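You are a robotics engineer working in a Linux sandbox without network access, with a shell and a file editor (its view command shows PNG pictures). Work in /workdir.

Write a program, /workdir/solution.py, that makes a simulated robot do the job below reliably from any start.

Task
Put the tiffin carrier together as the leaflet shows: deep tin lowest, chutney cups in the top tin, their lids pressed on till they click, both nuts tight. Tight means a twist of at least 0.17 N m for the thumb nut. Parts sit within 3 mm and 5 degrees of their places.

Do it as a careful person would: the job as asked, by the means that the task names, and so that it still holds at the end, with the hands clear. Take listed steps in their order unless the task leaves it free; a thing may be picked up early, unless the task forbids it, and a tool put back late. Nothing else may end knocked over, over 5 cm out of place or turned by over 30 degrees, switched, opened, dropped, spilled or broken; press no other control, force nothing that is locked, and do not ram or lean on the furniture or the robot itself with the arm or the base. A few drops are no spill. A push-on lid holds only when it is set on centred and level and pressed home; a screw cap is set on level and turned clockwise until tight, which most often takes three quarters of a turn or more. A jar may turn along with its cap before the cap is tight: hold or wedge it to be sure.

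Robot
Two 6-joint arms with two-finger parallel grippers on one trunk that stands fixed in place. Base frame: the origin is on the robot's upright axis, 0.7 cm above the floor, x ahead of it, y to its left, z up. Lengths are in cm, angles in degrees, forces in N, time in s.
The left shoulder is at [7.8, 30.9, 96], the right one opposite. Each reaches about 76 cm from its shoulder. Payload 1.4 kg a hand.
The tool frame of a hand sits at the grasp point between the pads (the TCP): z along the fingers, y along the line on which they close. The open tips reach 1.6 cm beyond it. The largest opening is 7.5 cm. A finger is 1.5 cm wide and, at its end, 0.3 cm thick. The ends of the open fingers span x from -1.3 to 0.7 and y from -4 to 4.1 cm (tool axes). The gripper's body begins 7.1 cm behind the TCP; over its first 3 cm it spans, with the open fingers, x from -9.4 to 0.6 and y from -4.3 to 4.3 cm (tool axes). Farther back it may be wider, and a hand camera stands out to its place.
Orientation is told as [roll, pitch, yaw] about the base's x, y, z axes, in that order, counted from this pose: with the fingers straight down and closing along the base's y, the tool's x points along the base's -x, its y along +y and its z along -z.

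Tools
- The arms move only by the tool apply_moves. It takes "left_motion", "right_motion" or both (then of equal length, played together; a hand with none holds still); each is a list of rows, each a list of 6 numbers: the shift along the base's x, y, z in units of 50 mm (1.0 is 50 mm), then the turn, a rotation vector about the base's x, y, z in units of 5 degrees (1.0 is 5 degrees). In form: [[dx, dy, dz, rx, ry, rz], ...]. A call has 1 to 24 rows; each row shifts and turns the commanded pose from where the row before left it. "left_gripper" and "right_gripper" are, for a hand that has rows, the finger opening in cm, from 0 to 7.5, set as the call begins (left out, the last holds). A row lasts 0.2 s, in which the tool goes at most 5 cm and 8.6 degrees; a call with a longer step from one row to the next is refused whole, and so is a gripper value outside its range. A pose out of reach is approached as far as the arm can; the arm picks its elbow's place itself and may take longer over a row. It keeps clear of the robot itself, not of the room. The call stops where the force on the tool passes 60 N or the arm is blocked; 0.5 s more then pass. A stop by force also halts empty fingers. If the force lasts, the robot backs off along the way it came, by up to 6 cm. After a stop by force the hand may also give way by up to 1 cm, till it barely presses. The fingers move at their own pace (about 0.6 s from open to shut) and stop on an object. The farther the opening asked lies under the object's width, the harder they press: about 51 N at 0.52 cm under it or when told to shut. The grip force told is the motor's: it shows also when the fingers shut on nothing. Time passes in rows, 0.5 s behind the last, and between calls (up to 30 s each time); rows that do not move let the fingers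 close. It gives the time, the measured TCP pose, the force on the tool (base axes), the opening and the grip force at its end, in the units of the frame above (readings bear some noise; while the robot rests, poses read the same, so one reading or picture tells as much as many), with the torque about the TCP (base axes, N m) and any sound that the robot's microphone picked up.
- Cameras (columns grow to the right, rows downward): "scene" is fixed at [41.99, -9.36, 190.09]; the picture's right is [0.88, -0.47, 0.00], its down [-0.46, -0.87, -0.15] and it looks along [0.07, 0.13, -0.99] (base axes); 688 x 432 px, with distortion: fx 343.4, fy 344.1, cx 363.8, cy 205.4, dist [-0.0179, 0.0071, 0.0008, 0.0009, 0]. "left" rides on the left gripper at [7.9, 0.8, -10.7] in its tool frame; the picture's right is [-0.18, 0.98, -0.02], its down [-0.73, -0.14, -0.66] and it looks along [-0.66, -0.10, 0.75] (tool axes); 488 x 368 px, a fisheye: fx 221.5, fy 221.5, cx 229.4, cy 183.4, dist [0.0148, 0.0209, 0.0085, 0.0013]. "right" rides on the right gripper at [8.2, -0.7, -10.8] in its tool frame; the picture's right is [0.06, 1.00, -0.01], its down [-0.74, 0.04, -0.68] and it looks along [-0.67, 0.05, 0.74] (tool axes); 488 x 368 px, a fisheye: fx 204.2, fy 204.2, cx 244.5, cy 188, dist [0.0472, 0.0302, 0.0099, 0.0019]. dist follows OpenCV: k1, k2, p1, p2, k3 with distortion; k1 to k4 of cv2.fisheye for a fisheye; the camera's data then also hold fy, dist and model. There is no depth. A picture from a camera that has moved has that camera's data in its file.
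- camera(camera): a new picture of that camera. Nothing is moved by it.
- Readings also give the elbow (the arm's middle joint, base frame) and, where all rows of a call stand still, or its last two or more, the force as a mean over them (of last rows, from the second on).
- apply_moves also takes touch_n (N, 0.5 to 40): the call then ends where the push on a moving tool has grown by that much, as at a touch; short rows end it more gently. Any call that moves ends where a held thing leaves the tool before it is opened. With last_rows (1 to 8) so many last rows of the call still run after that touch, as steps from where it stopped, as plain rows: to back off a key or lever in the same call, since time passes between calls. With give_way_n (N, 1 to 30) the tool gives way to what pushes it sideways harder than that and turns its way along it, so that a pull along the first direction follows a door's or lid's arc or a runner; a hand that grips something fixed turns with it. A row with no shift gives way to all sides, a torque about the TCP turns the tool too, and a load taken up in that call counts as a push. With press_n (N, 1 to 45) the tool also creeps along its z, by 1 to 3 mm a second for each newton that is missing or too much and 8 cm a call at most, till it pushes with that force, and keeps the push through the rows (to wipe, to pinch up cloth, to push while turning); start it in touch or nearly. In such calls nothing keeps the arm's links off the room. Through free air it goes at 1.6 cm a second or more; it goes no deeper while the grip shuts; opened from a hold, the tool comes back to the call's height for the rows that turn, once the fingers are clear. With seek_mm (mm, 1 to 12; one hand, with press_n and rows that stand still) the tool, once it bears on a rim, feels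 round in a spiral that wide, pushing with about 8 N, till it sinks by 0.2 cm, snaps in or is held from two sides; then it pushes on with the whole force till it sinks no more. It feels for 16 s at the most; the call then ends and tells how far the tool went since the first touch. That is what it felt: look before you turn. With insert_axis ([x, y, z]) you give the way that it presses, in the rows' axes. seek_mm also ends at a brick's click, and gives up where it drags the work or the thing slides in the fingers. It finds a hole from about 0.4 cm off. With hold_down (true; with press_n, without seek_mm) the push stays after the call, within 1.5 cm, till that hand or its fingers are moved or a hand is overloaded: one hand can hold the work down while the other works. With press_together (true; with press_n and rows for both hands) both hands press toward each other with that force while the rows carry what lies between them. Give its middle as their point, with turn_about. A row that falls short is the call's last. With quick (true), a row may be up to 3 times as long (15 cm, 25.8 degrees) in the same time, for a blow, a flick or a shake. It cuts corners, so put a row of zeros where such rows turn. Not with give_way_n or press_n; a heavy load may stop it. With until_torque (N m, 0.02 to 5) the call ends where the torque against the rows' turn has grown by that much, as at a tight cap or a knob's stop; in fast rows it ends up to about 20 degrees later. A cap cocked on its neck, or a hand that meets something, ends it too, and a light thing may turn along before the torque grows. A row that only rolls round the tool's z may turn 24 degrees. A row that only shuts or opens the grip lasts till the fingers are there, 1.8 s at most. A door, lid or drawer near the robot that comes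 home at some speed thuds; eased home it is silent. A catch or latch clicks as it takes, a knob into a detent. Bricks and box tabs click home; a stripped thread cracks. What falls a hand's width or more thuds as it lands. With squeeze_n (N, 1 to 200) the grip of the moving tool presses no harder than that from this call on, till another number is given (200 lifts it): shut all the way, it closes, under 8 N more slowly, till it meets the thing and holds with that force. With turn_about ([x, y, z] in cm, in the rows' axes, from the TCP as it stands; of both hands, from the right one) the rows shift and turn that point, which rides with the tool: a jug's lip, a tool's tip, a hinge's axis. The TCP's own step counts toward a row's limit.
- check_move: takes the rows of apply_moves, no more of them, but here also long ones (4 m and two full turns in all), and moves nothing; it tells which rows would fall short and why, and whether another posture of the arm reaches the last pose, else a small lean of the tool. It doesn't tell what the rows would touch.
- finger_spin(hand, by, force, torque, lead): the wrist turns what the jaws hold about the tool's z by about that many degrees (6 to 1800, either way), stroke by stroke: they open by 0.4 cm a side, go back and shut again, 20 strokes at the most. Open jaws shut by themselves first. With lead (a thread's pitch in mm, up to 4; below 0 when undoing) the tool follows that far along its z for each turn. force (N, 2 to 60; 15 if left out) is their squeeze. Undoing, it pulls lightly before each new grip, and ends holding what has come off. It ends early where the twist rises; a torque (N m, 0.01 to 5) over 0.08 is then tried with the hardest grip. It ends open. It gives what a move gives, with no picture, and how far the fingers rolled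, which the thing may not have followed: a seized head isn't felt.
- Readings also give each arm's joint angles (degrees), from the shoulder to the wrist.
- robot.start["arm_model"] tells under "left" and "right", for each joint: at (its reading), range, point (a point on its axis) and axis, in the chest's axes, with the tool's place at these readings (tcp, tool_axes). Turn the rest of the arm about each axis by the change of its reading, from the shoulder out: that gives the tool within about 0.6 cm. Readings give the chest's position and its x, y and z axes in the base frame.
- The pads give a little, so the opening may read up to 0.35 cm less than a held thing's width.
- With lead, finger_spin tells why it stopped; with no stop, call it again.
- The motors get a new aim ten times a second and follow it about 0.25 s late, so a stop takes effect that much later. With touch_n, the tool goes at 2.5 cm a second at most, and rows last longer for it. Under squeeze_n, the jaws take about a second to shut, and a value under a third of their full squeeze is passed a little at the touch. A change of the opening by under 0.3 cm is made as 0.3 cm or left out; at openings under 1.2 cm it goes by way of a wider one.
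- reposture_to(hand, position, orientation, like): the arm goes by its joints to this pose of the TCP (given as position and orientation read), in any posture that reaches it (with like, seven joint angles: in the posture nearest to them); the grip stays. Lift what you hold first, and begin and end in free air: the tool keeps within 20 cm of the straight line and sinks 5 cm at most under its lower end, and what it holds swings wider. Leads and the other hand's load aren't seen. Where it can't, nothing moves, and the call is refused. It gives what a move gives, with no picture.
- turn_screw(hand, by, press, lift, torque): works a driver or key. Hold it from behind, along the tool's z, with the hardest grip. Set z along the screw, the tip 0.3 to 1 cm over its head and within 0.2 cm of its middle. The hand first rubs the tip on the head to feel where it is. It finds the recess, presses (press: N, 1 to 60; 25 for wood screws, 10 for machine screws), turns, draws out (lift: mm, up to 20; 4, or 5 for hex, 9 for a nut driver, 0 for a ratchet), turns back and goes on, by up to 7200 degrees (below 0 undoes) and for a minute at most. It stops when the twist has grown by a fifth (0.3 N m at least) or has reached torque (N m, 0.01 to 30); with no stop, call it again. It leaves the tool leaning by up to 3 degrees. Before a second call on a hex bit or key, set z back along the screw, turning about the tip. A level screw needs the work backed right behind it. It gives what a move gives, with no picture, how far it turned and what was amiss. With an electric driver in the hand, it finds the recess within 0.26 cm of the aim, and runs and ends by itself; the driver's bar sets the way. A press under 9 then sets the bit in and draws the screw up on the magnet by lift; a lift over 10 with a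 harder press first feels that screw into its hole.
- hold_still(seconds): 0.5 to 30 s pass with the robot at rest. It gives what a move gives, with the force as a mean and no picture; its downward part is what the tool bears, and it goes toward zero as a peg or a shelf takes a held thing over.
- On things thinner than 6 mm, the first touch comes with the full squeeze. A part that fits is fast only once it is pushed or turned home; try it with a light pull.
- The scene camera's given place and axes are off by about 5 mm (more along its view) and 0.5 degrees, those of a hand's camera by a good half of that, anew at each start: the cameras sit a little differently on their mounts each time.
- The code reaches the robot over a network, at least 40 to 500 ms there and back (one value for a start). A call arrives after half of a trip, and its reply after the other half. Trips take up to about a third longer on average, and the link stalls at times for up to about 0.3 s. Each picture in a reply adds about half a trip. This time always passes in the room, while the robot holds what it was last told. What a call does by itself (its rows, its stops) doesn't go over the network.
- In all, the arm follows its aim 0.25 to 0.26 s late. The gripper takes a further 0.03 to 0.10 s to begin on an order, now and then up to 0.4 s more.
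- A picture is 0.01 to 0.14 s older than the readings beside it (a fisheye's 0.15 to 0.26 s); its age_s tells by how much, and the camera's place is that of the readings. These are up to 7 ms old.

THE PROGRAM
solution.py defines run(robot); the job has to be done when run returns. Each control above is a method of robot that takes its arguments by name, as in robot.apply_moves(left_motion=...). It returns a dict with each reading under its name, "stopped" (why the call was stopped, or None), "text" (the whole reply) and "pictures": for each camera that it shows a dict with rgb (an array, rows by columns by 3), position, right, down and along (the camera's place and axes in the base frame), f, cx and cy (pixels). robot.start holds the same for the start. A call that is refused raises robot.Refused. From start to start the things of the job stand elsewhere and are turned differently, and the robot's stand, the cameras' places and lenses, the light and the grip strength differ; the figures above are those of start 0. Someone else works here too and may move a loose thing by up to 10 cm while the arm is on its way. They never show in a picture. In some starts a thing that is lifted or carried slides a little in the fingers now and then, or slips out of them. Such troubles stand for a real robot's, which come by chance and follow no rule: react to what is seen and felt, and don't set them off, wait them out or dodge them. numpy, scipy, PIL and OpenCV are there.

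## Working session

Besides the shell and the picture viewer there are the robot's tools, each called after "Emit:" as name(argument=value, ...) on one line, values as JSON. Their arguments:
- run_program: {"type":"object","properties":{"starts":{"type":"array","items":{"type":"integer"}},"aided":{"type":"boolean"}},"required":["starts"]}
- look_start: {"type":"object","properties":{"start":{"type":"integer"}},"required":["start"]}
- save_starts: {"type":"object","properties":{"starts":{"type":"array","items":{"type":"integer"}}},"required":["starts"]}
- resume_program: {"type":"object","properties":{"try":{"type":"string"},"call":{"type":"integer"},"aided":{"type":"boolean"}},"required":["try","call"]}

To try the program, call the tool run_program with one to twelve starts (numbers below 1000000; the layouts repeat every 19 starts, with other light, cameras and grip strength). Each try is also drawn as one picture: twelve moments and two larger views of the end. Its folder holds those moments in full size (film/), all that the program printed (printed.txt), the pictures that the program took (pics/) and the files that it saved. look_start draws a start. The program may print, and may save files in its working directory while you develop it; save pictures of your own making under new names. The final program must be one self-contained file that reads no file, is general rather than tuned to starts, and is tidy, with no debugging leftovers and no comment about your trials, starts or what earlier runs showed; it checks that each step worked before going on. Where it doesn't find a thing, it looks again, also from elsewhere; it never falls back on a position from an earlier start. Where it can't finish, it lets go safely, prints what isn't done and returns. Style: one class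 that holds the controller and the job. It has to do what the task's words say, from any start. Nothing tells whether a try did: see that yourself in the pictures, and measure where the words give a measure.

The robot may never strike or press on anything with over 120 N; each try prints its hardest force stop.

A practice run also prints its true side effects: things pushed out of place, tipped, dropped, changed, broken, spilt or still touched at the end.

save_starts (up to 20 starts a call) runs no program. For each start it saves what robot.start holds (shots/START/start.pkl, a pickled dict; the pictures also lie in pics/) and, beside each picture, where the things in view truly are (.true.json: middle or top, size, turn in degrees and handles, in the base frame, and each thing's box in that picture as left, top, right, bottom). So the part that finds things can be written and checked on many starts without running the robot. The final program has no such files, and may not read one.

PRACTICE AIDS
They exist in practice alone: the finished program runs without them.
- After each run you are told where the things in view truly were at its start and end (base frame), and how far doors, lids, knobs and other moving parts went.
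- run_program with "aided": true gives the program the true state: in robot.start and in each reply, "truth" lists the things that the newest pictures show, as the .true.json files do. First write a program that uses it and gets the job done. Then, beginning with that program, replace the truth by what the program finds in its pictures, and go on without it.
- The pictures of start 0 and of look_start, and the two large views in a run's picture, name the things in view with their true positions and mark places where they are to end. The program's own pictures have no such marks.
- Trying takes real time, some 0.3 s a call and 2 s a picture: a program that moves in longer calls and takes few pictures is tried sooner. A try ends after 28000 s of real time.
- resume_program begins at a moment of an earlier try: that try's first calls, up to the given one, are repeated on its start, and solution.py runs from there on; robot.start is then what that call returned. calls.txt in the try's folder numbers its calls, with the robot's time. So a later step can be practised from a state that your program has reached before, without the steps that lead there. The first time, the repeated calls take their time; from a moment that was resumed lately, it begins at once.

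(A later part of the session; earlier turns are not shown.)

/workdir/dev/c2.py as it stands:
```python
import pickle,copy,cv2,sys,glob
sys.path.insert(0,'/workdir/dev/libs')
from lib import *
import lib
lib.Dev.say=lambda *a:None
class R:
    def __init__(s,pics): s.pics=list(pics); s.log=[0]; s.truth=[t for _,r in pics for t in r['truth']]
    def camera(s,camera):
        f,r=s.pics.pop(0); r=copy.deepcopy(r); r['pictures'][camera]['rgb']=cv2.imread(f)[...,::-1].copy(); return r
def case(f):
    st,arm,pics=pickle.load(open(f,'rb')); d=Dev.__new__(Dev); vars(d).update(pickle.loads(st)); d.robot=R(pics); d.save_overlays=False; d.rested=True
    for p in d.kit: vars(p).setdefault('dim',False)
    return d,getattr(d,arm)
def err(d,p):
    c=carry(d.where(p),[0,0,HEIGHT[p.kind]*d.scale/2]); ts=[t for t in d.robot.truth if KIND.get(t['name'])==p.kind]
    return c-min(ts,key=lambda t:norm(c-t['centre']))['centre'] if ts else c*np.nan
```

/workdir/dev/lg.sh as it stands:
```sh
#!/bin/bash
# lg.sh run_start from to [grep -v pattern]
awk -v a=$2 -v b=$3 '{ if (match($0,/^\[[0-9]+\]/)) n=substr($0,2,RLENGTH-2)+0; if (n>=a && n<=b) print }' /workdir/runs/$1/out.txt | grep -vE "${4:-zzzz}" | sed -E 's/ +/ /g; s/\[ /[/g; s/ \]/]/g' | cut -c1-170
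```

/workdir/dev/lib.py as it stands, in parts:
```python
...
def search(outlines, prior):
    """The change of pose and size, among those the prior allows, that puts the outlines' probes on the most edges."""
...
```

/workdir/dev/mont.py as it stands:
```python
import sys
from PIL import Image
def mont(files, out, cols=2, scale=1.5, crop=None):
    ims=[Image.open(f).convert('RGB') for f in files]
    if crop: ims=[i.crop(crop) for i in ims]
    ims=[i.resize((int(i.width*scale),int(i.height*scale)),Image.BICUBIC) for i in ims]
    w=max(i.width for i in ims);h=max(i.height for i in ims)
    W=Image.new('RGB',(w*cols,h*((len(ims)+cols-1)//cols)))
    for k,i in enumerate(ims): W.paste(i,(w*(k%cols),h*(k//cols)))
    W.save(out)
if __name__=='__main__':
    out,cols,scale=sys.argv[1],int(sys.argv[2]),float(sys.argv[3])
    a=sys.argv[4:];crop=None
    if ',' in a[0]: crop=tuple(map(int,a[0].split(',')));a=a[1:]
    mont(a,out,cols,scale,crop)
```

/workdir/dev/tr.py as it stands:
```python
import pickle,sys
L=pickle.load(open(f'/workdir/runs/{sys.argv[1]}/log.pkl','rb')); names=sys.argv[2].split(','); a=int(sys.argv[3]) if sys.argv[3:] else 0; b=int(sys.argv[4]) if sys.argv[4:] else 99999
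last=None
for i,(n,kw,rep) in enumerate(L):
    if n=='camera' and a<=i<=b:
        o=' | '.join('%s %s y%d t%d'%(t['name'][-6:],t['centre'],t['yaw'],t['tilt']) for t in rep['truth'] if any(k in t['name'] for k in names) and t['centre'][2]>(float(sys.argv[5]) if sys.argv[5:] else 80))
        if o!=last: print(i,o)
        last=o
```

View /tmp/m.png

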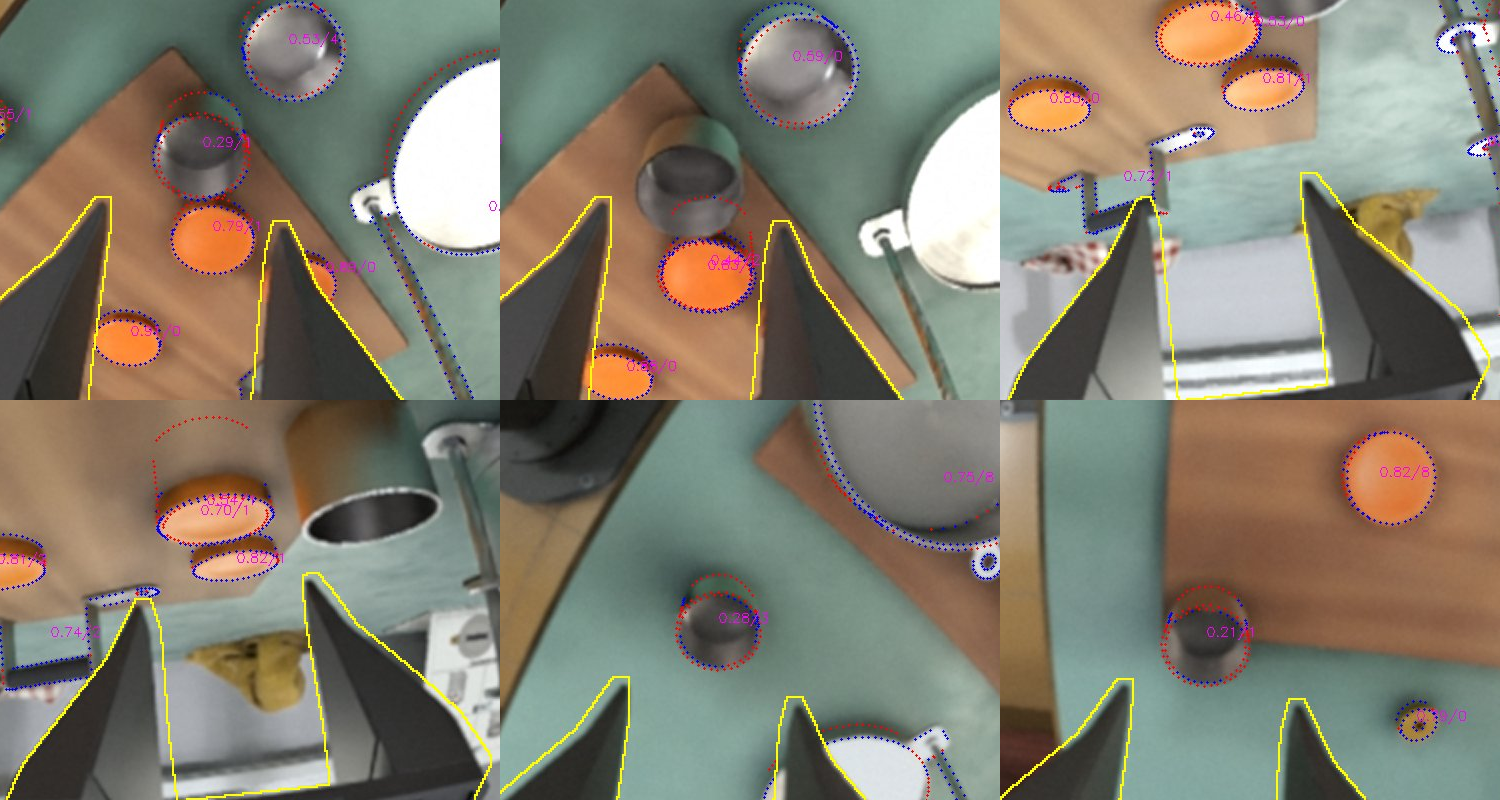

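```bash
cd /workdir/dev; cat ol.py; cat replay.py; cat t90.py; cat tail.py | head -120
```

```text
"""open-loop replay: exact replay up to call a, then the present estimator on the recorded looks up to b"""
from replay import *
import lib, numpy as np
from lib import inverse,carry,HEIGHT,norm,KIND
def start(run,a):
    f=f'/tmp/ol_{run}_{a}.pkl'
    if not os.path.exists(f):
        L,d=setup(run,a,a); L.Dev.say=lambda *a:None
        try: d.assemble()
        except Done: pass
        for x in d.arms: x.surfaces={}
        pickle.dump({k:v for k,v in vars(d).items() if k not in('robot','pending')},open(f,'wb'))
    d=lib.Dev.__new__(lib.Dev); vars(d).update(pickle.load(open(f,'rb'))); d.robot=Replay(run,a,99999); d.save_overlays=False
    for x in d.arms: x.travelled=False
    return d
def looks(d,b):
    r=d.robot
    while len(r.log)<=b:
        n,kw,rep=r.all[len(r.log)]
        if n!='camera':
            r.log.append(r.all[len(r.log)])
            for x in d.arms: d.read_arm(x,rep)
            continue
        i=len(r.log); arms=[]
        while r.all[i][0]=='camera': arms.append(getattr(d,r.all[i][1]['camera'])); i+=1
        d.rested=True; vs=d.look(arms); r.truth=[t for v in vs for t in r.all[v.i][2]['truth']]; yield vs
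def err(d,p):
    c=carry(d.where(p),[0,0,HEIGHT[p.kind]*d.scale/2]); ts=[t for t in d.robot.truth if KIND.get(t['name'])==p.kind]
    return c-min(ts,key=lambda t:norm(c-t['centre']))['centre'] if ts else c*np.nan
"""replay.py RUN STAGE LASTCALL : replays with the run's own code and dumps every follow() as a case"""
import sys,re,glob,pickle,importlib,os,cv2,copy
sys.path.insert(0,'/workdir/dev/libs')
class Done(BaseException): pass
class Replay:
    Refused=ZeroDivisionError
    def __init__(s,run,at,last):
        s.all=pickle.load(open(f'/workdir/runs/{run}/log.pkl','rb')); s.log=s.all[:at+1]; s.last=min(last,len(s.all)-1)
        pics=sorted([f for f in glob.glob(f'/workdir/runs/{run}/pics/*.png') if '/000_' not in f[-16:]],key=lambda f:int(os.path.basename(f).split('_')[0]))
        s.pics=dict(zip([i for i,e in enumerate(s.all) if e[0]=='camera'],pics)); s.start=s.all[0][2]
        s.truth=([e[2]['truth'] for e in s.log if 'truth' in e[2]] or [None])[-1]
    def __getattr__(s,name):
        def call(**kw):
            i=len(s.log)
            if i>s.last: raise Done
            e=s.all[i]; assert e[0]==name,(i,e[0],name); s.log.append(e); rep=copy.deepcopy(e[2])
            if name=='camera': rep['pictures'][kw['camera']]['rgb']=cv2.imread(s.pics[i])[...,::-1].copy()
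            if 'truth' in rep: s.truth=rep['truth']
            return rep
        return call
def setup(run,first,last,L=None):
    L=L or importlib.import_module('lib'+run[:3])
    cps=[(int(a),b) for a,b in re.findall(r'\[(\d+)\] CHECKPOINT (\w+)',open(f'/workdir/runs/{run}/out.txt').read()) if int(a)<=first]
    if not cps: d=L.Dev(Replay(run,0,last))
    else:
        at,stage=cps[-1]
        d=L.Dev.__new__(L.Dev); vars(d).update(pickle.load(open(f'/workdir/runs/{run}/cp_{stage}.pkl','rb'))); d.robot=Replay(run,at,last); d.stage=stage
    d.save_overlays=False
    return L,d
if __name__=='__main__':
    run,first,last=sys.argv[1],int(sys.argv[2]),int(sys.argv[3])
    L,d=setup(run,first,last); old=L.Dev.follow; L.Dev.say=lambda *a:None
    def follow(self,part,views,slacks,*a):
        i=len(self.robot.log)-1
        if i>=first and len(views)<4 and (len(sys.argv)<5 or re.search(sys.argv[4],part.kind)):
            state={k:v for k,v in vars(self).items() if k not in('robot','pending','wood','inland')}
            keep=[a.surfaces for a in self.arms]
            for a_ in self.arms: a_.surfaces={}
            vs=[(v.i,self.robot.pics[v.i],list(self.robot.log[v.i][2]['pictures'].values())[0],v.arm,getattr(v,'angles',0),getattr(v,'reading',0),v.depth.astype('float16')) for v in views]
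            truth=[t for v in views for t in self.robot.log[v.i][2].get('truth',[])]
            pickle.dump((state,part,vs,slacks,truth),open(f'/workdir/cases/{run}_{i:04d}_{part.kind.replace(" ","")}.pkl','wb'))
            for a_,k in zip(self.arms,keep): a_.surfaces=k
        return old(self,part,views,slacks,*a)
    L.Dev.follow=follow
    try: d.assemble()
    except Done: pass
from ol import *
from lib import *
import sys
run=sys.argv[1]
for a in map(int,sys.argv[3:]):
    d=start(run,a)
    print(a,'table %.2f'%d.table,[(p.kind,err(d,p),round(slant(d.where(p)))) for p in d.parts if p.kind in sys.argv[2].split(',')],[carry(d.where(x),FINGERTIP) for x in d.arms])


# ================================================================= development only
import pickle, time, os, traceback
np.set_printoptions(precision=2, suppress=True, linewidth=170)
KIND = {'tiffin frame': 'frame', 'deep tiffin tin': 'deep tin', 'shallow tiffin tin': 'shallow tin', 'top tiffin tin': 'top tin',
        'tiffin lid': 'tiffin lid', 'tiffin handle': 'handle', 'chutney cup': 'cup', 'cup lid': 'cup lid', 'thumb nut': 'nut'}


class Proxy:
    def __init__(s, robot):
        s._r = robot; s.start = robot.start; s.Refused = getattr(robot, 'Refused', Exception); s.log = [('start', {}, robot.start)]; s.truth = robot.start.get('truth')

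    def __getattr__(s, name):
        def call(**kw):
            rep = getattr(s._r, name)(**kw)
            s.log.append((name, kw, {**rep, 'pictures': {c: {**p, 'rgb': None} for c, p in rep.get('pictures', {}).items()}}))
            odd = [l for l in rep['text'].split('\n') if not l.startswith(('left', 'right', 'chest', 'time_s', 'truth', 'stops so far'))] if name != 'camera' else []
            if odd or rep.get('stopped'): print('[%d]  !!' % (len(s.log) - 1), rep.get('stopped'), ' | '.join(odd)[:400])
            if 'truth' in rep: s.truth = rep['truth']
            return rep
        return call


def overlay(self, view, sc=2):
    im = cv2.resize(view.rgb, None, fx=sc, fy=sc, interpolation=cv2.INTER_CUBIC)
    for k, f in getattr(view, 'fits', {}).items():
        if not f: continue
        for p, a in zip(f.pixels, f.agreement):
            c = tuple(np.round((p + .5) * sc - .5).astype(int).tolist())
            cv2.circle(im, c, 1, (0, 0, 255) if a > .4 else (255, 0, 0), -1)
        c = np.round(f.pixels.mean(0) * sc).astype(int).tolist()
        cv2.putText(im, '%.2f/%d' % (f.share, f.surprise), tuple(c), 0, .45, (255, 0, 255), 1)
    e = cv2.morphologyEx(np.isfinite(view.depth).astype(np.uint8), cv2.MORPH_GRADIENT, np.ones((2, 2)))
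    im[cv2.resize(e, None, fx=sc, fy=sc, interpolation=cv2.INTER_NEAREST) > 0] = (255, 255, 0)
    return im


class Dev(TiffinAssembler):
    save_overlays = True; stage = None

    def say(self, *a):
        print('[%d]' % (len(self.robot.log) - 1), *a)

    def take_picture(self, arm=None):
        v = TiffinAssembler.take_picture(self, arm); v.i = len(self.robot.log) - 1; v.fits = {}
        self.flush(); self.pending = getattr(self, 'pending', []) + [v]
        return v

    def flush(self, keep=3):
        p = getattr(self, 'pending', [])
        while len(p) > keep:
            v = p.pop(0)
            if self.save_overlays: cv2.imwrite('ov_%04d.jpg' % v.i, overlay(self, v)[..., ::-1], [1, 85])

    def match(self, view, part):
        f = TiffinAssembler.match(self, view, part)
        if hasattr(view, 'fits'):
            o = view.fits.get(part.key)
            if not o or (f and f.share > o.share): view.fits[part.key] = f
        return f

    def study(self, views, parts, *a):
        r = TiffinAssembler.study(self, views, parts, *a); self.shares = getattr(self, 'shares', []) + ['%.2f/%d' % r]
        return r

    def follow(self, part, views, slacks):
        self.shares = []; a = self.where(part); r = TiffinAssembler.follow(self, part, views, slacks); e = gap(a, self.where(part))
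        self.say('    follow', part.kind, *self.shares, 'moved', e[:3], (e[3:] / DEG).round(1), '' if r else 'HIDDEN' if r is None else 'FAILED')
        return r

    def checkpoint(self, name):
        self.send(self.left, [], rest=1)
        for a in self.arms: a.surfaces = {}
        if self.backdrop: self.backdrop.slopes = None
        state = {k: v for k, v in vars(self).items() if k not in ('robot', 'pending', 'count', 'last')}
        pickle.dump(state, open('cp_%s.pkl' % name, 'wb')); self.say('CHECKPOINT', name)

    def lower(self, arm, touch, depth, spots, within, **k):
        n = len(self.robot.log); r = TiffinAssembler.lower(self, arm, touch, depth, spots, within, **k)
        self.say('    lower %.2f of %.2f in %d calls' % (r, depth, len(self.robot.log) - n), 'miss', (carry(self.where(arm), spots) - carry(touch, spots))[:, :2].ravel(), 'lag', gap(arm.aim, arm.reading)[:3])
        return r

    def seat_error(self, part):
        r = TiffinAssembler.seat_error(self, part); self.say('  seat error', part.kind, np.array(r), 'z/s %.2f' % ((inverse(self.where(self.frame)) @ self.where(part))[2, 3] / self.scale)); self.report([part, self.frame]); return r

    def feel_rod(self, *a):
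        r = TiffinAssembler.feel_rod(self, *a); self.say('  TIP %.2f' % r); return r

    def shake(self, arm, strokes):
        a = self.where(arm.load); TiffinAssembler.shake(self, arm, strokes); self.say('    shake', gap(a, self.where(arm.load))[:3])

    def find_lugs(self, part, views):
        a = part.local; TiffinAssembler.find_lugs(self, part, views)
        if a is not part.local: self.say('LUGS', part.kind, gap(a, part.local)[5] / DEG)

    def find_detour(self, arm, start, target, margin):
        t = time.time(); r = TiffinAssembler.find_detour(self, arm, start, target, margin); self.say('DETOUR', margin, bool(r), '%.0fs' % (time.time() - t)); return r

    def hold_carrier(self, arm, screens):
        TiffinAssembler.hold_carrier(self, arm, screens); self.say('  held', arm.name, 'tilt %.0f z %.1f' % (180 - slant(self.where(arm)), self.where(arm)[2, 3] - self.table)); self.report([self.frame])

    def plan_stroke(self, arm, nut, screens):
        r = TiffinAssembler.plan_stroke(self, arm, nut, screens); self.say('  plan stroke', 3 * len(r) - 3, 'tilt %.0f' % (180 - slant(r[0]))); return r

    def set_fingers(self, arm, opening, *a, **k):
        TiffinAssembler.set_fingers(self, arm, opening, *a, **k)
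        if opening == 0: self.say('  shut', arm.width, arm.grip)

    def choose_grasp(self, part, *a, **k):
        t = time.time(); p = TiffinAssembler.choose_grasp(self, part, *a, **k)
        self.say('plan', part.kind, part.key, p and '%s cost %.1f tilt %d' % (p.arm.name, p.cost, 180 - slant(p.grasp.tool)), '%.1fs' % (time.time() - t)); return p

    def from_truth(self):
        for t in self.robot.truth:
            if t['name'] not in KIND: continue
            k = KIND[t['name']]
            z = t['centre'][2] - HEIGHT[k] / 2
            small = k in ('cup', 'cup lid', 'nut')
            p = [p for p in self.kit if p.kind == k and p not in self.parts][0]; self.parts.append(p); self.put(p, None, level([*t['centre'][:2], z], t['yaw']), spreads(.3, .3, 5 if small or t['tilt'] else .15 if k == 'frame' else 1, 0 if small else 2))
```

```bash
cd /workdir/dev; ls ../cases | wc -l; ls ../cases | cut -c1-12 | sort | uniq -c | tr '\n' ' '; grep -l "cases" *.py *.sh; df -h /workdir | tail -1; du -sh ../cases ../runs
```

```text
2739
    324 029_start39_     326 029_start40_     250 029_start41_     391 029_start42_     381 029_start47_     402 029_start50_     293 029_start52_     371 029_start53_       1 disc_030_sta case.py
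replay.py
t42.py
t43.py
t45.py
t46.py
t47.py
t49.py
t50.py
t51.py
t58.py
t59.py
t75.py
t76.py
/dev/vda        252G   20G   62G  24% /
2.5G	../cases
15G	../runs
```

```bash
cd /workdir/dev; cat case.py; echo ----; cat t76.py; echo ----; cat t42.py; mkdir -p ../cases_old; mv ../cases/029* ../cases_old/; (for s in 133 135 137 139 141; do OMP_NUM_THREADS=1 python replay.py 038_start$s 38 1500 2>&1 | tail -1; done) > /tmp/r1.txt 2>&1 & (for s in 134 136 138 140 142 143; do OMP_NUM_THREADS=1 python replay.py 038_start$s 38 1500 2>&1 | tail -1; done) > /tmp/r2.txt 2>&1 & sleep 1
```

```text
from lib import *
import glob
class R: log=[0]; truth=None
def case(f):
    state,part,vs,slacks,truth=pickle.load(open(f if f[0]=='/' else glob.glob('/workdir/cases/'+f+'*')[0],'rb'))
    d=Dev.__new__(Dev); vars(d).update(state); d.robot=R(); d.robot.truth=truth; views=[]
    for i,png,pic,arm,angles,reading,depth in vs:
        v=open_view({**pic,'rgb':cv2.imread(png)[...,::-1].copy()}); v.i,v.arm,v.angles,v.reading,v.depth,v.fits=i,arm,angles,reading,depth.astype(float),{}; views.append(v)
    return d,part,views,slacks
def draw(d,views,parts,out='/tmp/m.png',sc=4,size=130,cols=2,dots=True):
    ims=[]
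    for v in views:
        cam=d.locate_camera(v)[0]; im=cv2.resize(v.rgb,None,fx=sc,fy=sc,interpolation=cv2.INTER_CUBIC); v.clear=v.lit; allp=[]
        for p in parts:
            fr=inverse(cam)@d.where(p); e=d.visible_edges(v,p); px=project(v,carry(fr,d.scale*e.points)); allp.append(project(v,carry(fr,[HEIGHT[p.kind]/2*UP])))
            for q in px if dots else (): cv2.circle(im,tuple(np.round((q+.5)*sc-.5).astype(int).tolist()),1,(255,0,0),-1)
        c=(np.vstack(allp).mean(0)*sc).astype(int); h=size*sc//2; im=np.pad(im,((h,h),(h,h),(0,0))); c=c.clip(0,[v.rgb.shape[1]*sc,v.rgb.shape[0]*sc]); ims.append(im[c[1]:c[1]+2*h,c[0]:c[0]+2*h])
    if out: save(ims,out,cols)
    return ims
def save(ims,out='/tmp/m.png',cols=2):
    ims=ims+[0*ims[0]]*(-len(ims)%cols); cv2.imwrite(out,np.vstack([np.hstack(ims[i:i+cols]) for i in range(0,len(ims),cols)])[...,::-1])
----
from c2 import *
out=[]
for f in sorted(glob.glob('/workdir/cases2/*'))[int(sys.argv[1])::2]:
    d,arm=case(f); vs=[d.take_picture(a) for a in (arm,d.other(arm))]; S=d.snapshot()
    table=[p for p in d.parts if p.parent is None and p is not d.frame]; static=[p for p in d.parts if p.parent not in d.arms]
    def finish():
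        ok=d.follow(arm.load,vs,TUMBLED)
        try: d.check_carrier(vs)
        except Trouble: ok=False
        return err(d,arm.load)-err(d,d.frame),ok
    d.study(vs,table); base=finish(); d.restore(S); sh=[]; picks=[]
    for v in vs:
        B=d.snapshot(); res=[]
        for k in (0,4,12):
            d.restore(B); d.covariance[v.arm.drift,v.arm.drift]+=(k*DRIFT)**2; res.append((d.study([v],static)[0],d.snapshot()))
        b=0
        for i in (1,2):
            if res[i][0]>1.1*res[b][0]+0.02: b=i
        d.restore(res[b][1]); sh.append([r[0] for r in res]); picks.append(b)
    new=finish(); out.append((f[16:-4],arm.load.kind,base,new,sh,picks))
pickle.dump(out,open('/tmp/t76_%s.pkl'%sys.argv[1],'wb'))
----
# edge strength maps in (r,z) for near and far arcs and flanks, per kind
from case import *
import sys
acc={}
for f in sorted(glob.glob('/workdir/cases/028_start[57]*')):
    if 'frame' in f or 'handle' in f: continue
    if 'start7' in f and 560<int(f.split('_')[2])<1040: continue
    d,p,vs,sl=case(f); d.say=lambda *a:None
    if not d.follow(p,vs,sl[:2]): continue
    for v in vs:
        cam=d.locate_camera(v)[0]; fr=inverse(cam)@d.where(p); eye=inverse(fr)[:3,3]/d.scale
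        if norm(eye)>26: continue
        k=p.kind; big=RADIUS[k]>5; top=HEIGHT[k]; r0={'cup':1.9,'cup lid':2.1,'nut':1.0}.get(k,5.7)
        rs=r0+np.arange(-.6,.61,.02); zs=np.arange(-.4,top+.4,.02)
        v.clear=v.lit&(v.depth>norm(fr[:3,3])+2)
        for name,angs in (('near',np.arange(-60,61,6)),('far',180+np.arange(-80,81,8))):
            out=heading(bearing(eye)+angs); P=rs[None,:,None,None]*out[None,None]+zs[:,None,None,None]*UP
            px=project(v,carry(fr,d.scale*P)); n=unit(project(v,carry(fr,d.scale*(P+.01*np.cross(UP,out))))-px)[...,::-1]*[1,-1]
            sh=px.shape[:3]; px=px.reshape(sh[0],-1,2); n=n.reshape(px.shape)
            g=norm(sample(v.smooth,px+.5*n)-sample(v.smooth,px-.5*n)); g2=np.maximum(norm(sample(v.smooth,px+1.5*n)-sample(v.smooth,px+.5*n)),norm(sample(v.smooth,px-1.5*n)-sample(v.smooth,px-.5*n)))
            ok=lookup(v.clear,px); s=(np.clip((g-3)/9,0,1)*(g>g2)*ok).reshape(sh).sum(2); a=acc.setdefault((k,name),[0,0,rs,zs]); a[0]=a[0]+s; a[1]=a[1]+ok.reshape(sh).sum(2)
ims=[]
for (k,name),(s,w,rs,zs) in acc.items():
    m=cv2.GaussianBlur(s/(w+5),(0,0),1.5); pk=np.argwhere((m==cv2.dilate(m,np.ones((11,11))))&(m>.3))
    print(k,name,[(round(float(rs[j]),2),round(float(zs[i]),2),round(float(m[i,j]),2)) for i,j in sorted(pk,key=lambda q:-m[tuple(q)])[:7]])
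    im=cv2.applyColorMap((m*255).astype(np.uint8),cv2.COLORMAP_JET); im[20::50,::3]=255; im[::3,30]=255; ims.append(np.pad(im,((0,330-len(im)),(0,3),(0,0)))[::-1])
cv2.imwrite('/tmp/m.png',cv2.resize(np.hstack(ims),None,fx=2,fy=2))
```

```bash
cd /workdir/dev; bash lg.sh 038_start134 294 520 "follow frame|frame true" | head -70
```

```text
[294] CHECKPOINT 03
[294] STEP 4 thread ['shallow tin'] t=389
[294] plan shallow tin 4 left cost 2.2 tilt 37 0.2s
[299] follow shallow tin 0.49/330 0.55/307 0.56/404 moved [-0.11 0.09 -0.27] [-0.7 -0.5 -0.2] 
[306] lower -0.02 of 0.00 in 7 calls miss [0.04 0.05] lag [0.08 -0.12 0.34]
[308] follow shallow tin 0.57/409 0.56/403 moved [-0.08 0.03 0.03] [-0.2 0.2 -0.1] 
[314] lower 0.12 of 0.00 in 6 calls miss [-0.01 0.05] lag [0.12 0.05 0.17]
[319] lower -0.01 of 0.00 in 5 calls miss [0.08 -0.01] lag [0.09 0.03 0.27]
[320] shut 0.22 58.8
[323] follow shallow tin 0.45/314 0.60/213 0.62/250 0.62/250 moved [0.58 -0.15 0.09] [-1.1 -0.6 -5.] 
[329] follow shallow tin 0.22/357 0.43/418 0.43/463 0.43/466 moved [-0.01 -0.16 -0.03] [-2.1 -1.6 2.5] 
[340] lower 0.20 of 0.00 in 11 calls miss [-0.07 -0. -0.06 -0.] lag [-0.45 0.17 -0.47]
[343] follow shallow tin 0.43/567 0.38/520 0.41/482 0.44/527 moved [0.02 -0.04 0.03] [-0.1 -0.3 0.4] 
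[360] shake [-0.01 0.02 0.07]
[367] shake [-0.1 -0.09 0.09]
[371] shake [0.03 0.15 0.14]
[375] lower 0.16 of 2.40 in 32 calls miss [0.03 0. 0.04 -0.] lag [0.3 -0.17 0.94]
[379] follow shallow tin 0.42/566 0.43/544 0.44/501 moved [0.01 0.01 0.05] [0.3 -0.3 -0.4] 
[379] seat error shallow tin [0.1 7.] z/s 13.16
[379] shallow tin true [49.7, -10.3, 88.8] 77.0 2 err [-0.3 0.31 -0.36] yaw 1.8 tilt 1.4
[379] frame true [49.4, -10.3, 81.7] -101.0 0 err [-0.12 0.33 -0.31] yaw -0.1 tilt 0.1
[380] lower 0.32 of 0.00 in 0 calls miss [-0.23 0.47 -0.18 0.46] lag [-0.3 0.43 -0.72]
[383] follow shallow tin 0.41/561 0.41/530 0.42/500 0.40/533 moved [-0.01 0. -0.01] [-0.1 0.1 0.2] 
[401] shake [-0.09 0. 0.04]
[405] shake [0.04 -0.07 0.03]
[409] shake [0.04 0.11 0.02]
[414] lower 0.03 of 2.40 in 31 calls miss [0.03 -0.01 0.03 -0.] lag [0.13 0.03 0.58]
[418] follow shallow tin 0.44/571 0.46/553 0.46/528 moved [0.02 -0.01 0.01] [0.2 -0. 0.2] 
[418] seat error shallow tin [0.11 7.01] z/s 13.22
[418] shallow tin true [49.6, -10.3, 88.8] 76.0 1 err [-0.26 0.37 -0.31] yaw 2.2 tilt 0.6
[418] frame true [49.4, -10.3, 81.7] -102.0 0 err [-0.16 0.36 -0.31] yaw -0.1 tilt 0.1
[421] lower 0.01 of 0.00 in 2 calls miss [-0.11 0.19 -0.02 0.17] lag [-0.25 0.36 -0.52]
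[424] follow shallow tin 0.42/561 0.42/552 0.42/547 0.40/484 moved [-0.03 -0.01 -0.01] [0.1 0.1 0.2] 
[442] shake [-0.33 0.14 -0.44]
[452] shake [0.19 0.01 0.02]
[456] shake [-0.31 0.34 -0.97]
[459] lower 2.35 of 2.40 in 35 calls miss [-0.01 0.03 -0.01 0.03] lag [-0.25 0.12 -0.57]
[471] shake [0.03 -0.07 0.11]
[475] lower -0.15 of 0.15 in 16 calls miss [0.23 -0.1 0.21 -0.09] lag [0.16 -0.05 0.84]
[479] follow shallow tin 0.43/499 0.45/480 0.44/461 moved [0.02 0.12 0.08] [0.3 -0.6 0.4] 
[479] seat error shallow tin [0.7 0.33] z/s 6.51
[479] shallow tin true [50.0, -10.5, 82.1] 73.0 1 err [-0.3 0.36 -0.29] yaw 3.2 tilt 1.4
[479] frame true [49.2, -10.4, 81.7] -100.0 0 err [-0.08 0.25 -0.31] yaw -2.6 tilt 0.1
[486] follow shallow tin 0.51/610 0.50/612 moved [-0. 0. 0.] [0. -0. 0.] 
[486] seat error shallow tin [0.49 0.38] z/s 6.42
[486] shallow tin true [49.9, -10.5, 81.9] 75.0 7 err [-0.29 0.36 -0.18] yaw 1.2 tilt 6.3
[486] frame true [49.2, -10.4, 81.7] -100.0 0 err [-0.06 0.22 -0.32] yaw -2.6 tilt 0.1
[493] follow shallow tin 0.37/433 0.38/426 0.38/430 0.37/431 moved [0. -0.01 0.] [-0. -0.1 -0.1] 
[493] seat error shallow tin [0.58 0.38] z/s 6.41
[493] shallow tin true [49.9, -10.5, 81.9] 75.0 7 err [-0.29 0.38 -0.2] yaw 0.3 tilt 6.6
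[493] frame true [49.2, -10.4, 81.7] -100.0 0 err [-0.05 0.31 -0.31] yaw -2.6 tilt 0.1
Setback: the shallow tin does not sit right
```

```bash
cd /workdir/dev; bash lg.sh 038_start134 675 2200 "follow|frame true|shake|plan|lower|shut|try|discover|cup" | cut -c1-110 | head -90; rm -f /tmp/m.png; R=../runs/038_start134; python mont.py /tmp/m.png 2 0.8 $R/ov_0382.jpg $R/ov_0383.jpg
```

```text
[675] CHECKPOINT 04
[675] STEP 5 thread ['top tin'] t=897
[707] LUGS top tin 29.40032147308681
[749] LUGS top tin 51.58360527513966
[801] seat error top tin [0.87 2.46] z/s 12.08
[801] top tin true [49.7, -10.2, 88.3] -102.0 1 err [-0.57 0.23 -0.32] yaw 9.8 tilt 0.8
[801] frame true [49.3, -10.1, 81.7] -98.0 0 err [-0.32 0.43 -0.28] yaw 0.1 tilt 0.1
[836] seat error top tin [0.15 0.27] z/s 9.85
[836] top tin true [49.7, -10.1, 86.0] -109.0 2 err [-0.58 0.36 -0.25] yaw 11.0 tilt 1.3
[836] frame true [49.3, -10.1, 81.7] -98.0 0 err [-0.27 0.46 -0.28] yaw 0.5 tilt 0.1
[843] seat error top tin [1.23 0.08] z/s 9.73
[843] top tin true [49.4, -10.2, 85.8] -109.0 0 err [-0.23 0.44 -0.16] yaw 2.6 tilt 0.1
[843] frame true [49.3, -10.1, 81.7] -98.0 0 err [-0.26 0.45 -0.28] yaw 0.7 tilt 0.1
[850] seat error top tin [1.34 0.08] z/s 9.74
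[850] top tin true [49.4, -10.2, 85.8] -109.0 0 err [-0.27 0.45 -0.15] yaw 0.7 tilt 0.3
[850] frame true [49.3, -10.1, 81.7] -98.0 0 err [-0.23 0.46 -0.28] yaw 0.1 tilt 0.1
Setback: the top tin does not sit right
[888] seat error top tin [1.44 0.07] z/s 9.71
[888] top tin true [49.4, -10.2, 85.8] -109.0 0 err [-0.3 0.46 -0.17] yaw -0.2 tilt 0.3
[888] frame true [49.3, -10.1, 81.7] -98.0 0 err [-0.25 0.49 -0.28] yaw -0.1 tilt 0.1
[892] seat error top tin [1.46 0.09] z/s 9.71
[892] top tin true [49.4, -10.2, 85.8] -109.0 0 err [-0.3 0.46 -0.17] yaw -0.5 tilt 0.5
[892] frame true [49.3, -10.1, 81.7] -98.0 0 err [-0.25 0.49 -0.28] yaw -0.1 tilt 0.1
[983] seat error top tin [0.24 0.04] z/s 9.70
[983] top tin true [49.1, -10.2, 85.8] -98.0 0 err [-0.25 0.49 -0.18] yaw -0.0 tilt 0.1
[983] frame true [49.2, -10.1, 81.7] -98.0 0 err [-0.17 0.47 -0.27] yaw -0.2 tilt 0.1
[990] seat error top tin [0.23 0.03] z/s 9.69
[990] top tin true [49.1, -10.2, 85.8] -98.0 0 err [-0.25 0.52 -0.19] yaw 0.0 tilt 0.2
[990] frame true [49.2, -10.1, 81.7] -98.0 0 err [-0.17 0.49 -0.27] yaw -0.2 tilt 0.1
[991] CHECKPOINT 05
[1060] frame true [49.2, -10.1, 81.7] -98.0 0 err [-0.26 0.48 -0.27] yaw -0.3 tilt 0.1
[1067] frame true [49.2, -10.1, 81.7] -98.0 0 err [-0.26 0.5 -0.27] yaw -0.2 tilt 0.1
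[1068] CHECKPOINT 06
[1135] frame true [49.2, -10.1, 81.7] -98.0 0 err [-0.27 0.46 -0.27] yaw 0.2 tilt 0.1
[1142] frame true [49.2, -10.1, 81.7] -98.0 0 err [-0.28 0.47 -0.27] yaw 0.1 tilt 0.1
[1143] CHECKPOINT 07
[1205] frame true [49.2, -10.1, 81.7] -98.0 0 err [-0.25 0.47 -0.27] yaw 0.3 tilt 0.1
[1212] frame true [49.2, -10.1, 81.7] -98.0 0 err [-0.26 0.48 -0.27] yaw 0.2 tilt 0.1
[1213] CHECKPOINT 08
[1281] frame true [49.2, -10.1, 81.7] -98.0 0 err [-0.26 0.45 -0.27] yaw -0.1 tilt 0.1
[1288] frame true [49.2, -10.1, 81.7] -98.0 0 err [-0.24 0.45 -0.27] yaw -0.1 tilt 0.1
[1316] !! None heard: snap
[1319] CHECKPOINT 09
[1385] frame true [49.2, -10.1, 81.7] -98.0 0 err [-0.26 0.41 -0.28] yaw 0.0 tilt 0.1
[1392] frame true [49.2, -10.1, 81.7] -98.0 0 err [-0.27 0.41 -0.28] yaw -0.2 tilt 0.1
[1423] !! None heard: snap
[1426] CHECKPOINT 10
[1493] frame true [49.2, -10.1, 81.7] -98.0 0 err [-0.26 0.47 -0.27] yaw -0.5 tilt 0.1
[1500] frame true [49.2, -10.1, 81.7] -98.0 0 err [-0.25 0.46 -0.27] yaw -0.5 tilt 0.1
[1532] !! None heard: snap
[1535] CHECKPOINT 11
[1535] STEP 12 thread ['tiffin lid'] t=2019
[1615] seat error tiffin lid [0.48 1.39] z/s 15.49
[1615] tiffin lid true [50.4, -11.2, 90.1] 106.0 8 err [-1.31 1.11 0.06] yaw -24.7 tilt 3.7
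[1615] frame true [49.2, -10.1, 81.7] -98.0 0 err [-0.15 0.46 -0.27] yaw -0.6 tilt 0.1
[1639] seat error tiffin lid [0.63 2.01] z/s 16.07
[1639] tiffin lid true [51.0, -11.0, 90.3] 108.0 8 err [-1.41 1.27 0.44] yaw -26.3 tilt 2.9
[1639] frame true [49.2, -10.1, 81.7] -98.0 0 err [-0.2 0.43 -0.27] yaw -0.5 tilt 0.1
[1665] seat error tiffin lid [0.73 2.39] z/s 16.40
[1665] tiffin lid true [50.0, -11.3, 90.3] 108.0 10 err [-1.26 1.4 0.77] yaw -23.5 tilt 0.9
[1665] frame true [49.3, -10.1, 81.7] -99.0 0 err [-0.26 0.46 -0.27] yaw 0.3 tilt 0.1
[1698] seat error tiffin lid [0.48 2.46] z/s 16.54
[1698] tiffin lid true [49.7, -10.7, 90.3] 98.0 13 err [-0.6 0.84 0.9] yaw -19.5 tilt 1.1
[1698] frame true [49.3, -10.1, 81.7] -99.0 0 err [-0.21 0.48 -0.28] yaw 0.5 tilt 0.1
[1738] seat error tiffin lid [0.94 2.02] z/s 16.09
[1738] tiffin lid true [49.4, -10.5, 89.9] 101.0 14 err [-0.66 0.57 0.85] yaw -19.9 tilt 0.8
[1738] frame true [49.4, -10.5, 81.7] -95.0 0 err [-0.35 0.45 -0.28] yaw 1.2 tilt 0.1
[1766] seat error tiffin lid [0.63 2.14] z/s 16.21
[1766] tiffin lid true [49.5, -11.0, 90.1] 106.0 16 err [-0.84 0.6 0.77] yaw -16.7 tilt 1.0
[1766] frame true [49.4, -11.0, 81.7] -89.0 0 err [-0.34 0.47 -0.28] yaw 0.1 tilt 0.1
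[1801] seat error tiffin lid [0.75 2.45] z/s 16.54
[1801] tiffin lid true [49.7, -11.6, 90.2] 109.0 18 err [-0.75 0.77 1.01] yaw -16.9 tilt 2.8
[1801] frame true [49.6, -11.6, 81.7] -84.0 0 err [-0.36 0.58 -0.28] yaw -0.2 tilt 0.1
[1842] seat error tiffin lid [0.49 2.89] z/s 16.96
[1842] tiffin lid true [49.5, -12.1, 90.5] 108.0 22 err [-0.05 1.04 1.12] yaw -14.6 tilt 0.7
[1842] frame true [49.6, -11.6, 81.7] -84.0 0 err [-0.36 0.5 -0.28] yaw -0.2 tilt 0.1
[1843] seat error tiffin lid [0.43 2.9] z/s 16.99
[1843] tiffin lid true [49.5, -12.0, 90.5] 108.0 22 err [-0.11 0.97 1.15] yaw -14.6 tilt 0.5
[1843] frame true [49.6, -11.6, 81.7] -84.0 0 err [-0.36 0.5 -0.28] yaw -0.2 tilt 0.1
Setback: the tiffin lid does not go into its place
[1965] seat error tiffin lid [0.14 0.2] z/s 14.23
[1965] tiffin lid true [49.7, -11.7, 89.2] 96.0 1 err [-0.44 0.71 -0.29] yaw -0.3 tilt 1.0
[1965] frame true [49.6, -11.6, 81.7] -84.0 0 err [-0.39 0.63 -0.27] yaw 0.5 tilt 0.1
[1972] seat error tiffin lid [0.18 0.04] z/s 14.09
[1972] tiffin lid true [49.7, -11.6, 89.0] 96.0 0 err [-0.46 0.62 -0.22] yaw -0.9 tilt 1.2
[1972] frame true [49.6, -11.6, 81.7] -84.0 0 err [-0.38 0.63 -0.27] yaw 0.5 tilt 0.1
[1973] CHECKPOINT 12
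[1973] STEP 13 thread ['handle'] t=2634
[2049] seat error handle [0.28 1.04] z/s 15.51
[2049] handle true [48.9, -12.2, 91.7] -91.0 17 err [-0.5 0.58 -0.4] yaw 0.5 tilt 17.8
```

View /tmp/m.png

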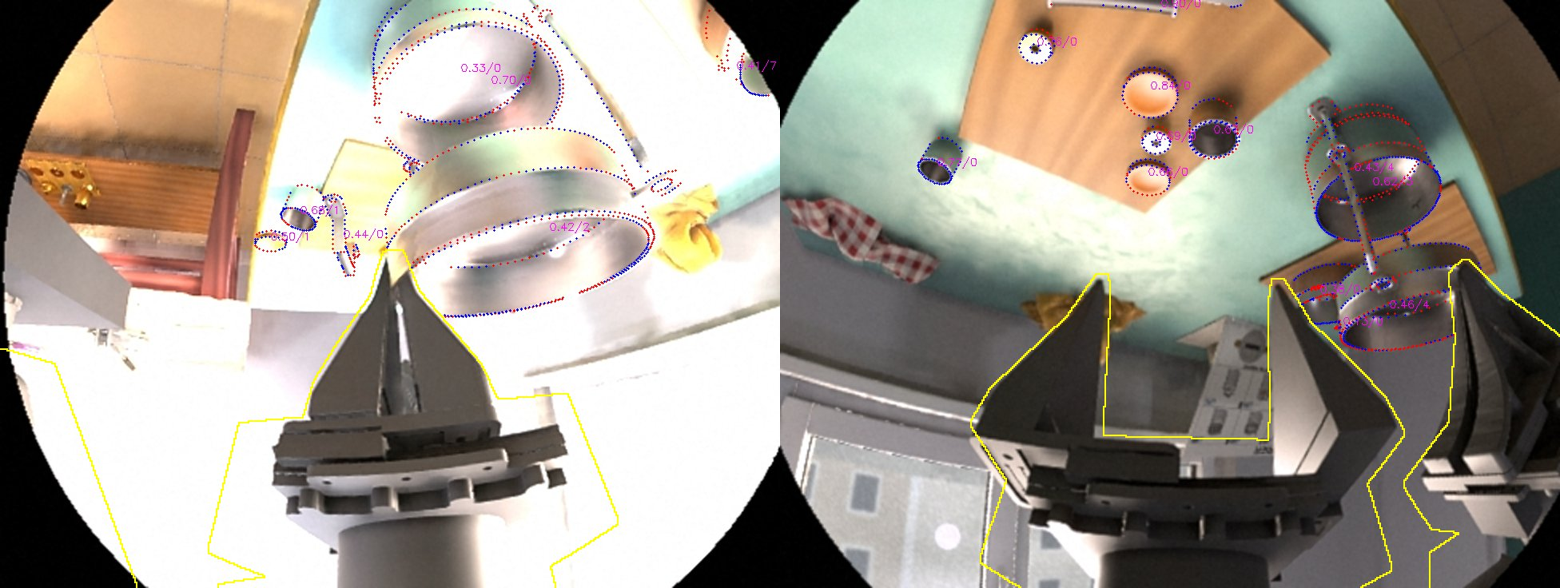

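```bash
cd /workdir/dev; bash lg.sh 038_start134 1535 1645 "follow frame|frame true|shake" | cut -c1-130 | head -30; OMP_NUM_THREADS=1 python tr.py 038_start134 "tiffin lid" 1530 1650 0 2>&1 | cut -c1-200;  bash lg.sh 038_start134 675 770 "follow frame|frame true|shake" | cut -c1-130 | head -30; OMP_NUM_THREADS=1 python tr.py 038_start134 "top tiffin tin" 670 790 0 2>&1 | cut -c1-200
```

```text
[1535] CHECKPOINT 11
[1535] STEP 12 thread ['tiffin lid'] t=2019
[1535] plan tiffin lid 2 left cost 3.3 tilt 54 0.1s
[1540] follow tiffin lid 0.29/191 0.53/189 0.52/190 moved [-0.25 0.26 0.3] [0.5 -0.7 0.5] 
[1547] lower -0.04 of 0.00 in 7 calls miss [-0.06 -0.03] lag [-0.02 0.06 -0.36]
[1549] follow tiffin lid 0.46/242 0.52/188 0.44/239 moved [-0.06 0.11 0.05] [3.5 0.2 1.] 
[1557] lower 0.03 of 0.00 in 8 calls miss [0.08 -0.] lag [0.22 0.16 0.45]
[1560] lower -0.03 of 0.00 in 3 calls miss [-0.05 0.14] lag [0.11 0.3 0.13]
[1561] shut 2.06 59.8
[1564] follow tiffin lid 0.46/199 0.46/189 0.67/204 moved [-0.1 -0.49 -0.87] [-0.7 10.5 -12.1] 
[1570] follow tiffin lid 0.27/414 0.29/367 0.22/379 0.35/479 moved [-0.24 1.34 0.66] [-4. -1.4 -11.9] 
[1579] lower -0.02 of 0.00 in 9 calls miss [-0.1 0.03 -0.08 0.02] lag [-0.24 0.42 -0.46]
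[1582] follow tiffin lid 0.27/357 0.37/375 0.18/320 0.18/325 moved [-0.02 -0.04 0.3] [1.7 -3.1 0.3] 
[1611] lower 0.12 of 1.48 in 29 calls miss [0.12 -0.21 0.13 -0.21] lag [0.15 -0.33 0.7]
[1615] follow tiffin lid 0.37/502 0.41/499 0.30/333 moved [-0.01 -0.01 0.2] [0.4 -2.6 0.] 
[1615] seat error tiffin lid [0.48 1.39] z/s 15.49
[1615] tiffin lid true [50.4, -11.2, 90.1] 106.0 8 err [-1.31 1.11 0.06] yaw -24.7 tilt 3.7
[1615] frame true [49.2, -10.1, 81.7] -98.0 0 err [-0.15 0.46 -0.27] yaw -0.6 tilt 0.1
[1616] lower 0.84 of 0.00 in 0 calls miss [-0.4 -0.1 -0.38 -0.1] lag [-0.35 0.27 -1.52]
[1619] follow tiffin lid 0.31/482 0.39/424 0.34/333 0.26/338 moved [0.02 0.17 0.37] [-1.1 -1.1 -1.6] 
[1635] lower -0.73 of 1.48 in 16 calls miss [0.4 -0.18 0.5 -0.2] lag [0.23 0.19 -0.17]
[1639] follow tiffin lid 0.38/432 0.42/417 0.37/401 moved [0.03 0.04 -0.06] [1. -1.1 0.5] 
[1639] seat error tiffin lid [0.63 2.01] z/s 16.07
[1639] tiffin lid true [51.0, -11.0, 90.3] 108.0 8 err [-1.41 1.27 0.44] yaw -26.3 tilt 2.9
[1639] frame true [49.2, -10.1, 81.7] -98.0 0 err [-0.2 0.43 -0.27] yaw -0.5 tilt 0.1
[1640] lower 0.33 of 0.00 in 0 calls miss [0.52 0.06 0.46 0.06] lag [0. 0.19 -0.97]
[1643] follow tiffin lid 0.28/462 0.42/389 0.39/418 0.16/350 moved [-0.07 -0.07 0.2] [-0.8 -0.4 0.9] 
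1540 in lid [74.4, 24.3, 75.7] y174 t0
1564 in lid [73.7, 24.5, 78.1] y174 t2
1569 in lid [49.6, -9.0, 93.3] y95 t9
1581 in lid [50.2, -10.8, 91.7] y106 t5
1614 in lid [50.4, -11.2, 90.1] y106 t8
1618 in lid [50.0, -10.8, 90.1] y106 t7
1638 in lid [51.0, -11.0, 90.3] y108 t8
1642 in lid [50.9, -10.8, 90.3] y108 t8
[675] CHECKPOINT 04
[675] STEP 5 thread ['top tin'] t=897
[675] plan top tin 1 None 0.2s
[675] plan top tin 1 left cost 3.4 tilt 54 0.2s
[675] plan top tin 1 None 0.2s
[675] plan top tin 1 None 0.1s
[675] plan top tin 1 None 0.1s
[675] plan top tin 1 None 0.2s
[675] plan top tin 1 None 0.2s
[675] plan top tin 1 None 0.2s
[675] plan top tin 1 None 0.2s
[675] plan top tin 1 None 0.2s
[675] plan top tin 1 left cost 2.9 tilt 49 0.1s
[675] plan top tin 1 left cost 2.6 tilt 43 0.2s
[675] plan top tin 1 left cost 2.9 tilt 49 0.2s
[675] plan top tin 1 left cost 3.5 tilt 54 0.2s
[675] plan top tin 1 None 0.1s
[675] plan top tin 1 None 0.1s
[675] plan top tin 1 None 0.1s
[675] plan top tin 1 None 0.1s
[675] plan top tin 1 None 0.1s
[675] plan top tin 1 None 0.1s
[675] plan top tin 1 None 0.1s
[675] plan top tin 1 None 0.1s
[675] plan top tin 1 None 0.1s
[675] plan top tin 1 None 0.1s
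[675] plan top tin 1 None 0.1s
[675] plan top tin 1 None 0.1s
[675] plan top tin 1 None 0.1s
[675] plan top tin 1 None 0.1s
673 in tin [69.1, 5.9, 77.0] y-54 t0
704 in tin [68.3, 6.4, 78.5] y-52 t3
707 in tin [57.1, 36.7, 79.8] y-54 t1
720 in tin [57.9, 37.4, 76.3] y-10 t2
749 in tin [57.3, 37.6, 79.0] y-10 t4
755 in tin [49.3, -9.6, 92.4] y-98 t3
769 in tin [49.5, -10.0, 89.2] y-98 t1
```

```bash
cd /workdir; grep -H "LUGS" runs/03[2368]_*/out.txt | sed 's/runs.//; s/.out.txt//' | cut -c1-60 | tr '\n' ';'; echo; cat > dev/t92.py <<'EOF'
import glob,re,collections
C=collections.defaultdict(collections.Counter)
for f in sorted(glob.glob('/workdir/runs/03[2368]_*/out.txt')):
    kind=None;n=0
    for l in open(f):
        m=re.search(r'STEP \d+ (\w+) (\[.*\])',l)
        if m or l.startswith('Setback'):
            if kind and n: C[kind][(n,'F' if l.startswith('Setback') else '')]+=1
            n=0
            if m: kind=m.group(1)+(m.group(2) if m.group(1)=='thread' else '')
        m=re.search(r'lower (\S+) of (\S+)',l)
        if m and float(m.group(2)) not in (0,.15,.25,1.5): n+=1
for k,c in C.items(): print(k,' '.join(f'{a}{b}:{v}' for (a,b),v in sorted(c.items())))
EOF
python dev/t92.py; cat /tmp/r1.txt /tmp/r2.txt; ls cases | cut -c1-12 | uniq -c | tr '\n' ' '
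```

```text
032_start83:[541] LUGS top tin 15.049780119504435;032_start83:[678] LUGS top tin 19.766234380043354;038_start134:[707] LUGS top tin 29.40032147308681;038_start134:[749] LUGS top tin 51.58360527513966;
thread['deep tin'] 1:37 1F:1 2:2 3:3
thread['shallow tin'] 1:38 2:2 3:1 3F:1 5:1
thread['top tin'] 1:41 2F:1 3F:1 4:1
put_cup 1:118 1F:3 5:1 7:1 8F:2
close_cup 1:101 1F:8 2:10 3:1 4:1 5:1 6:1
thread['tiffin lid'] 1:34 2:1 3F:1 4:1 8F:1
thread['handle'] 1:34 2F:1 4F:1
start_nut 1:42 1F:3 2:4 2F:1 3:1 7F:1 8F:11
fasten 1:18 1F:1 2:1
     47 038_start134       1 disc_030_sta 
```

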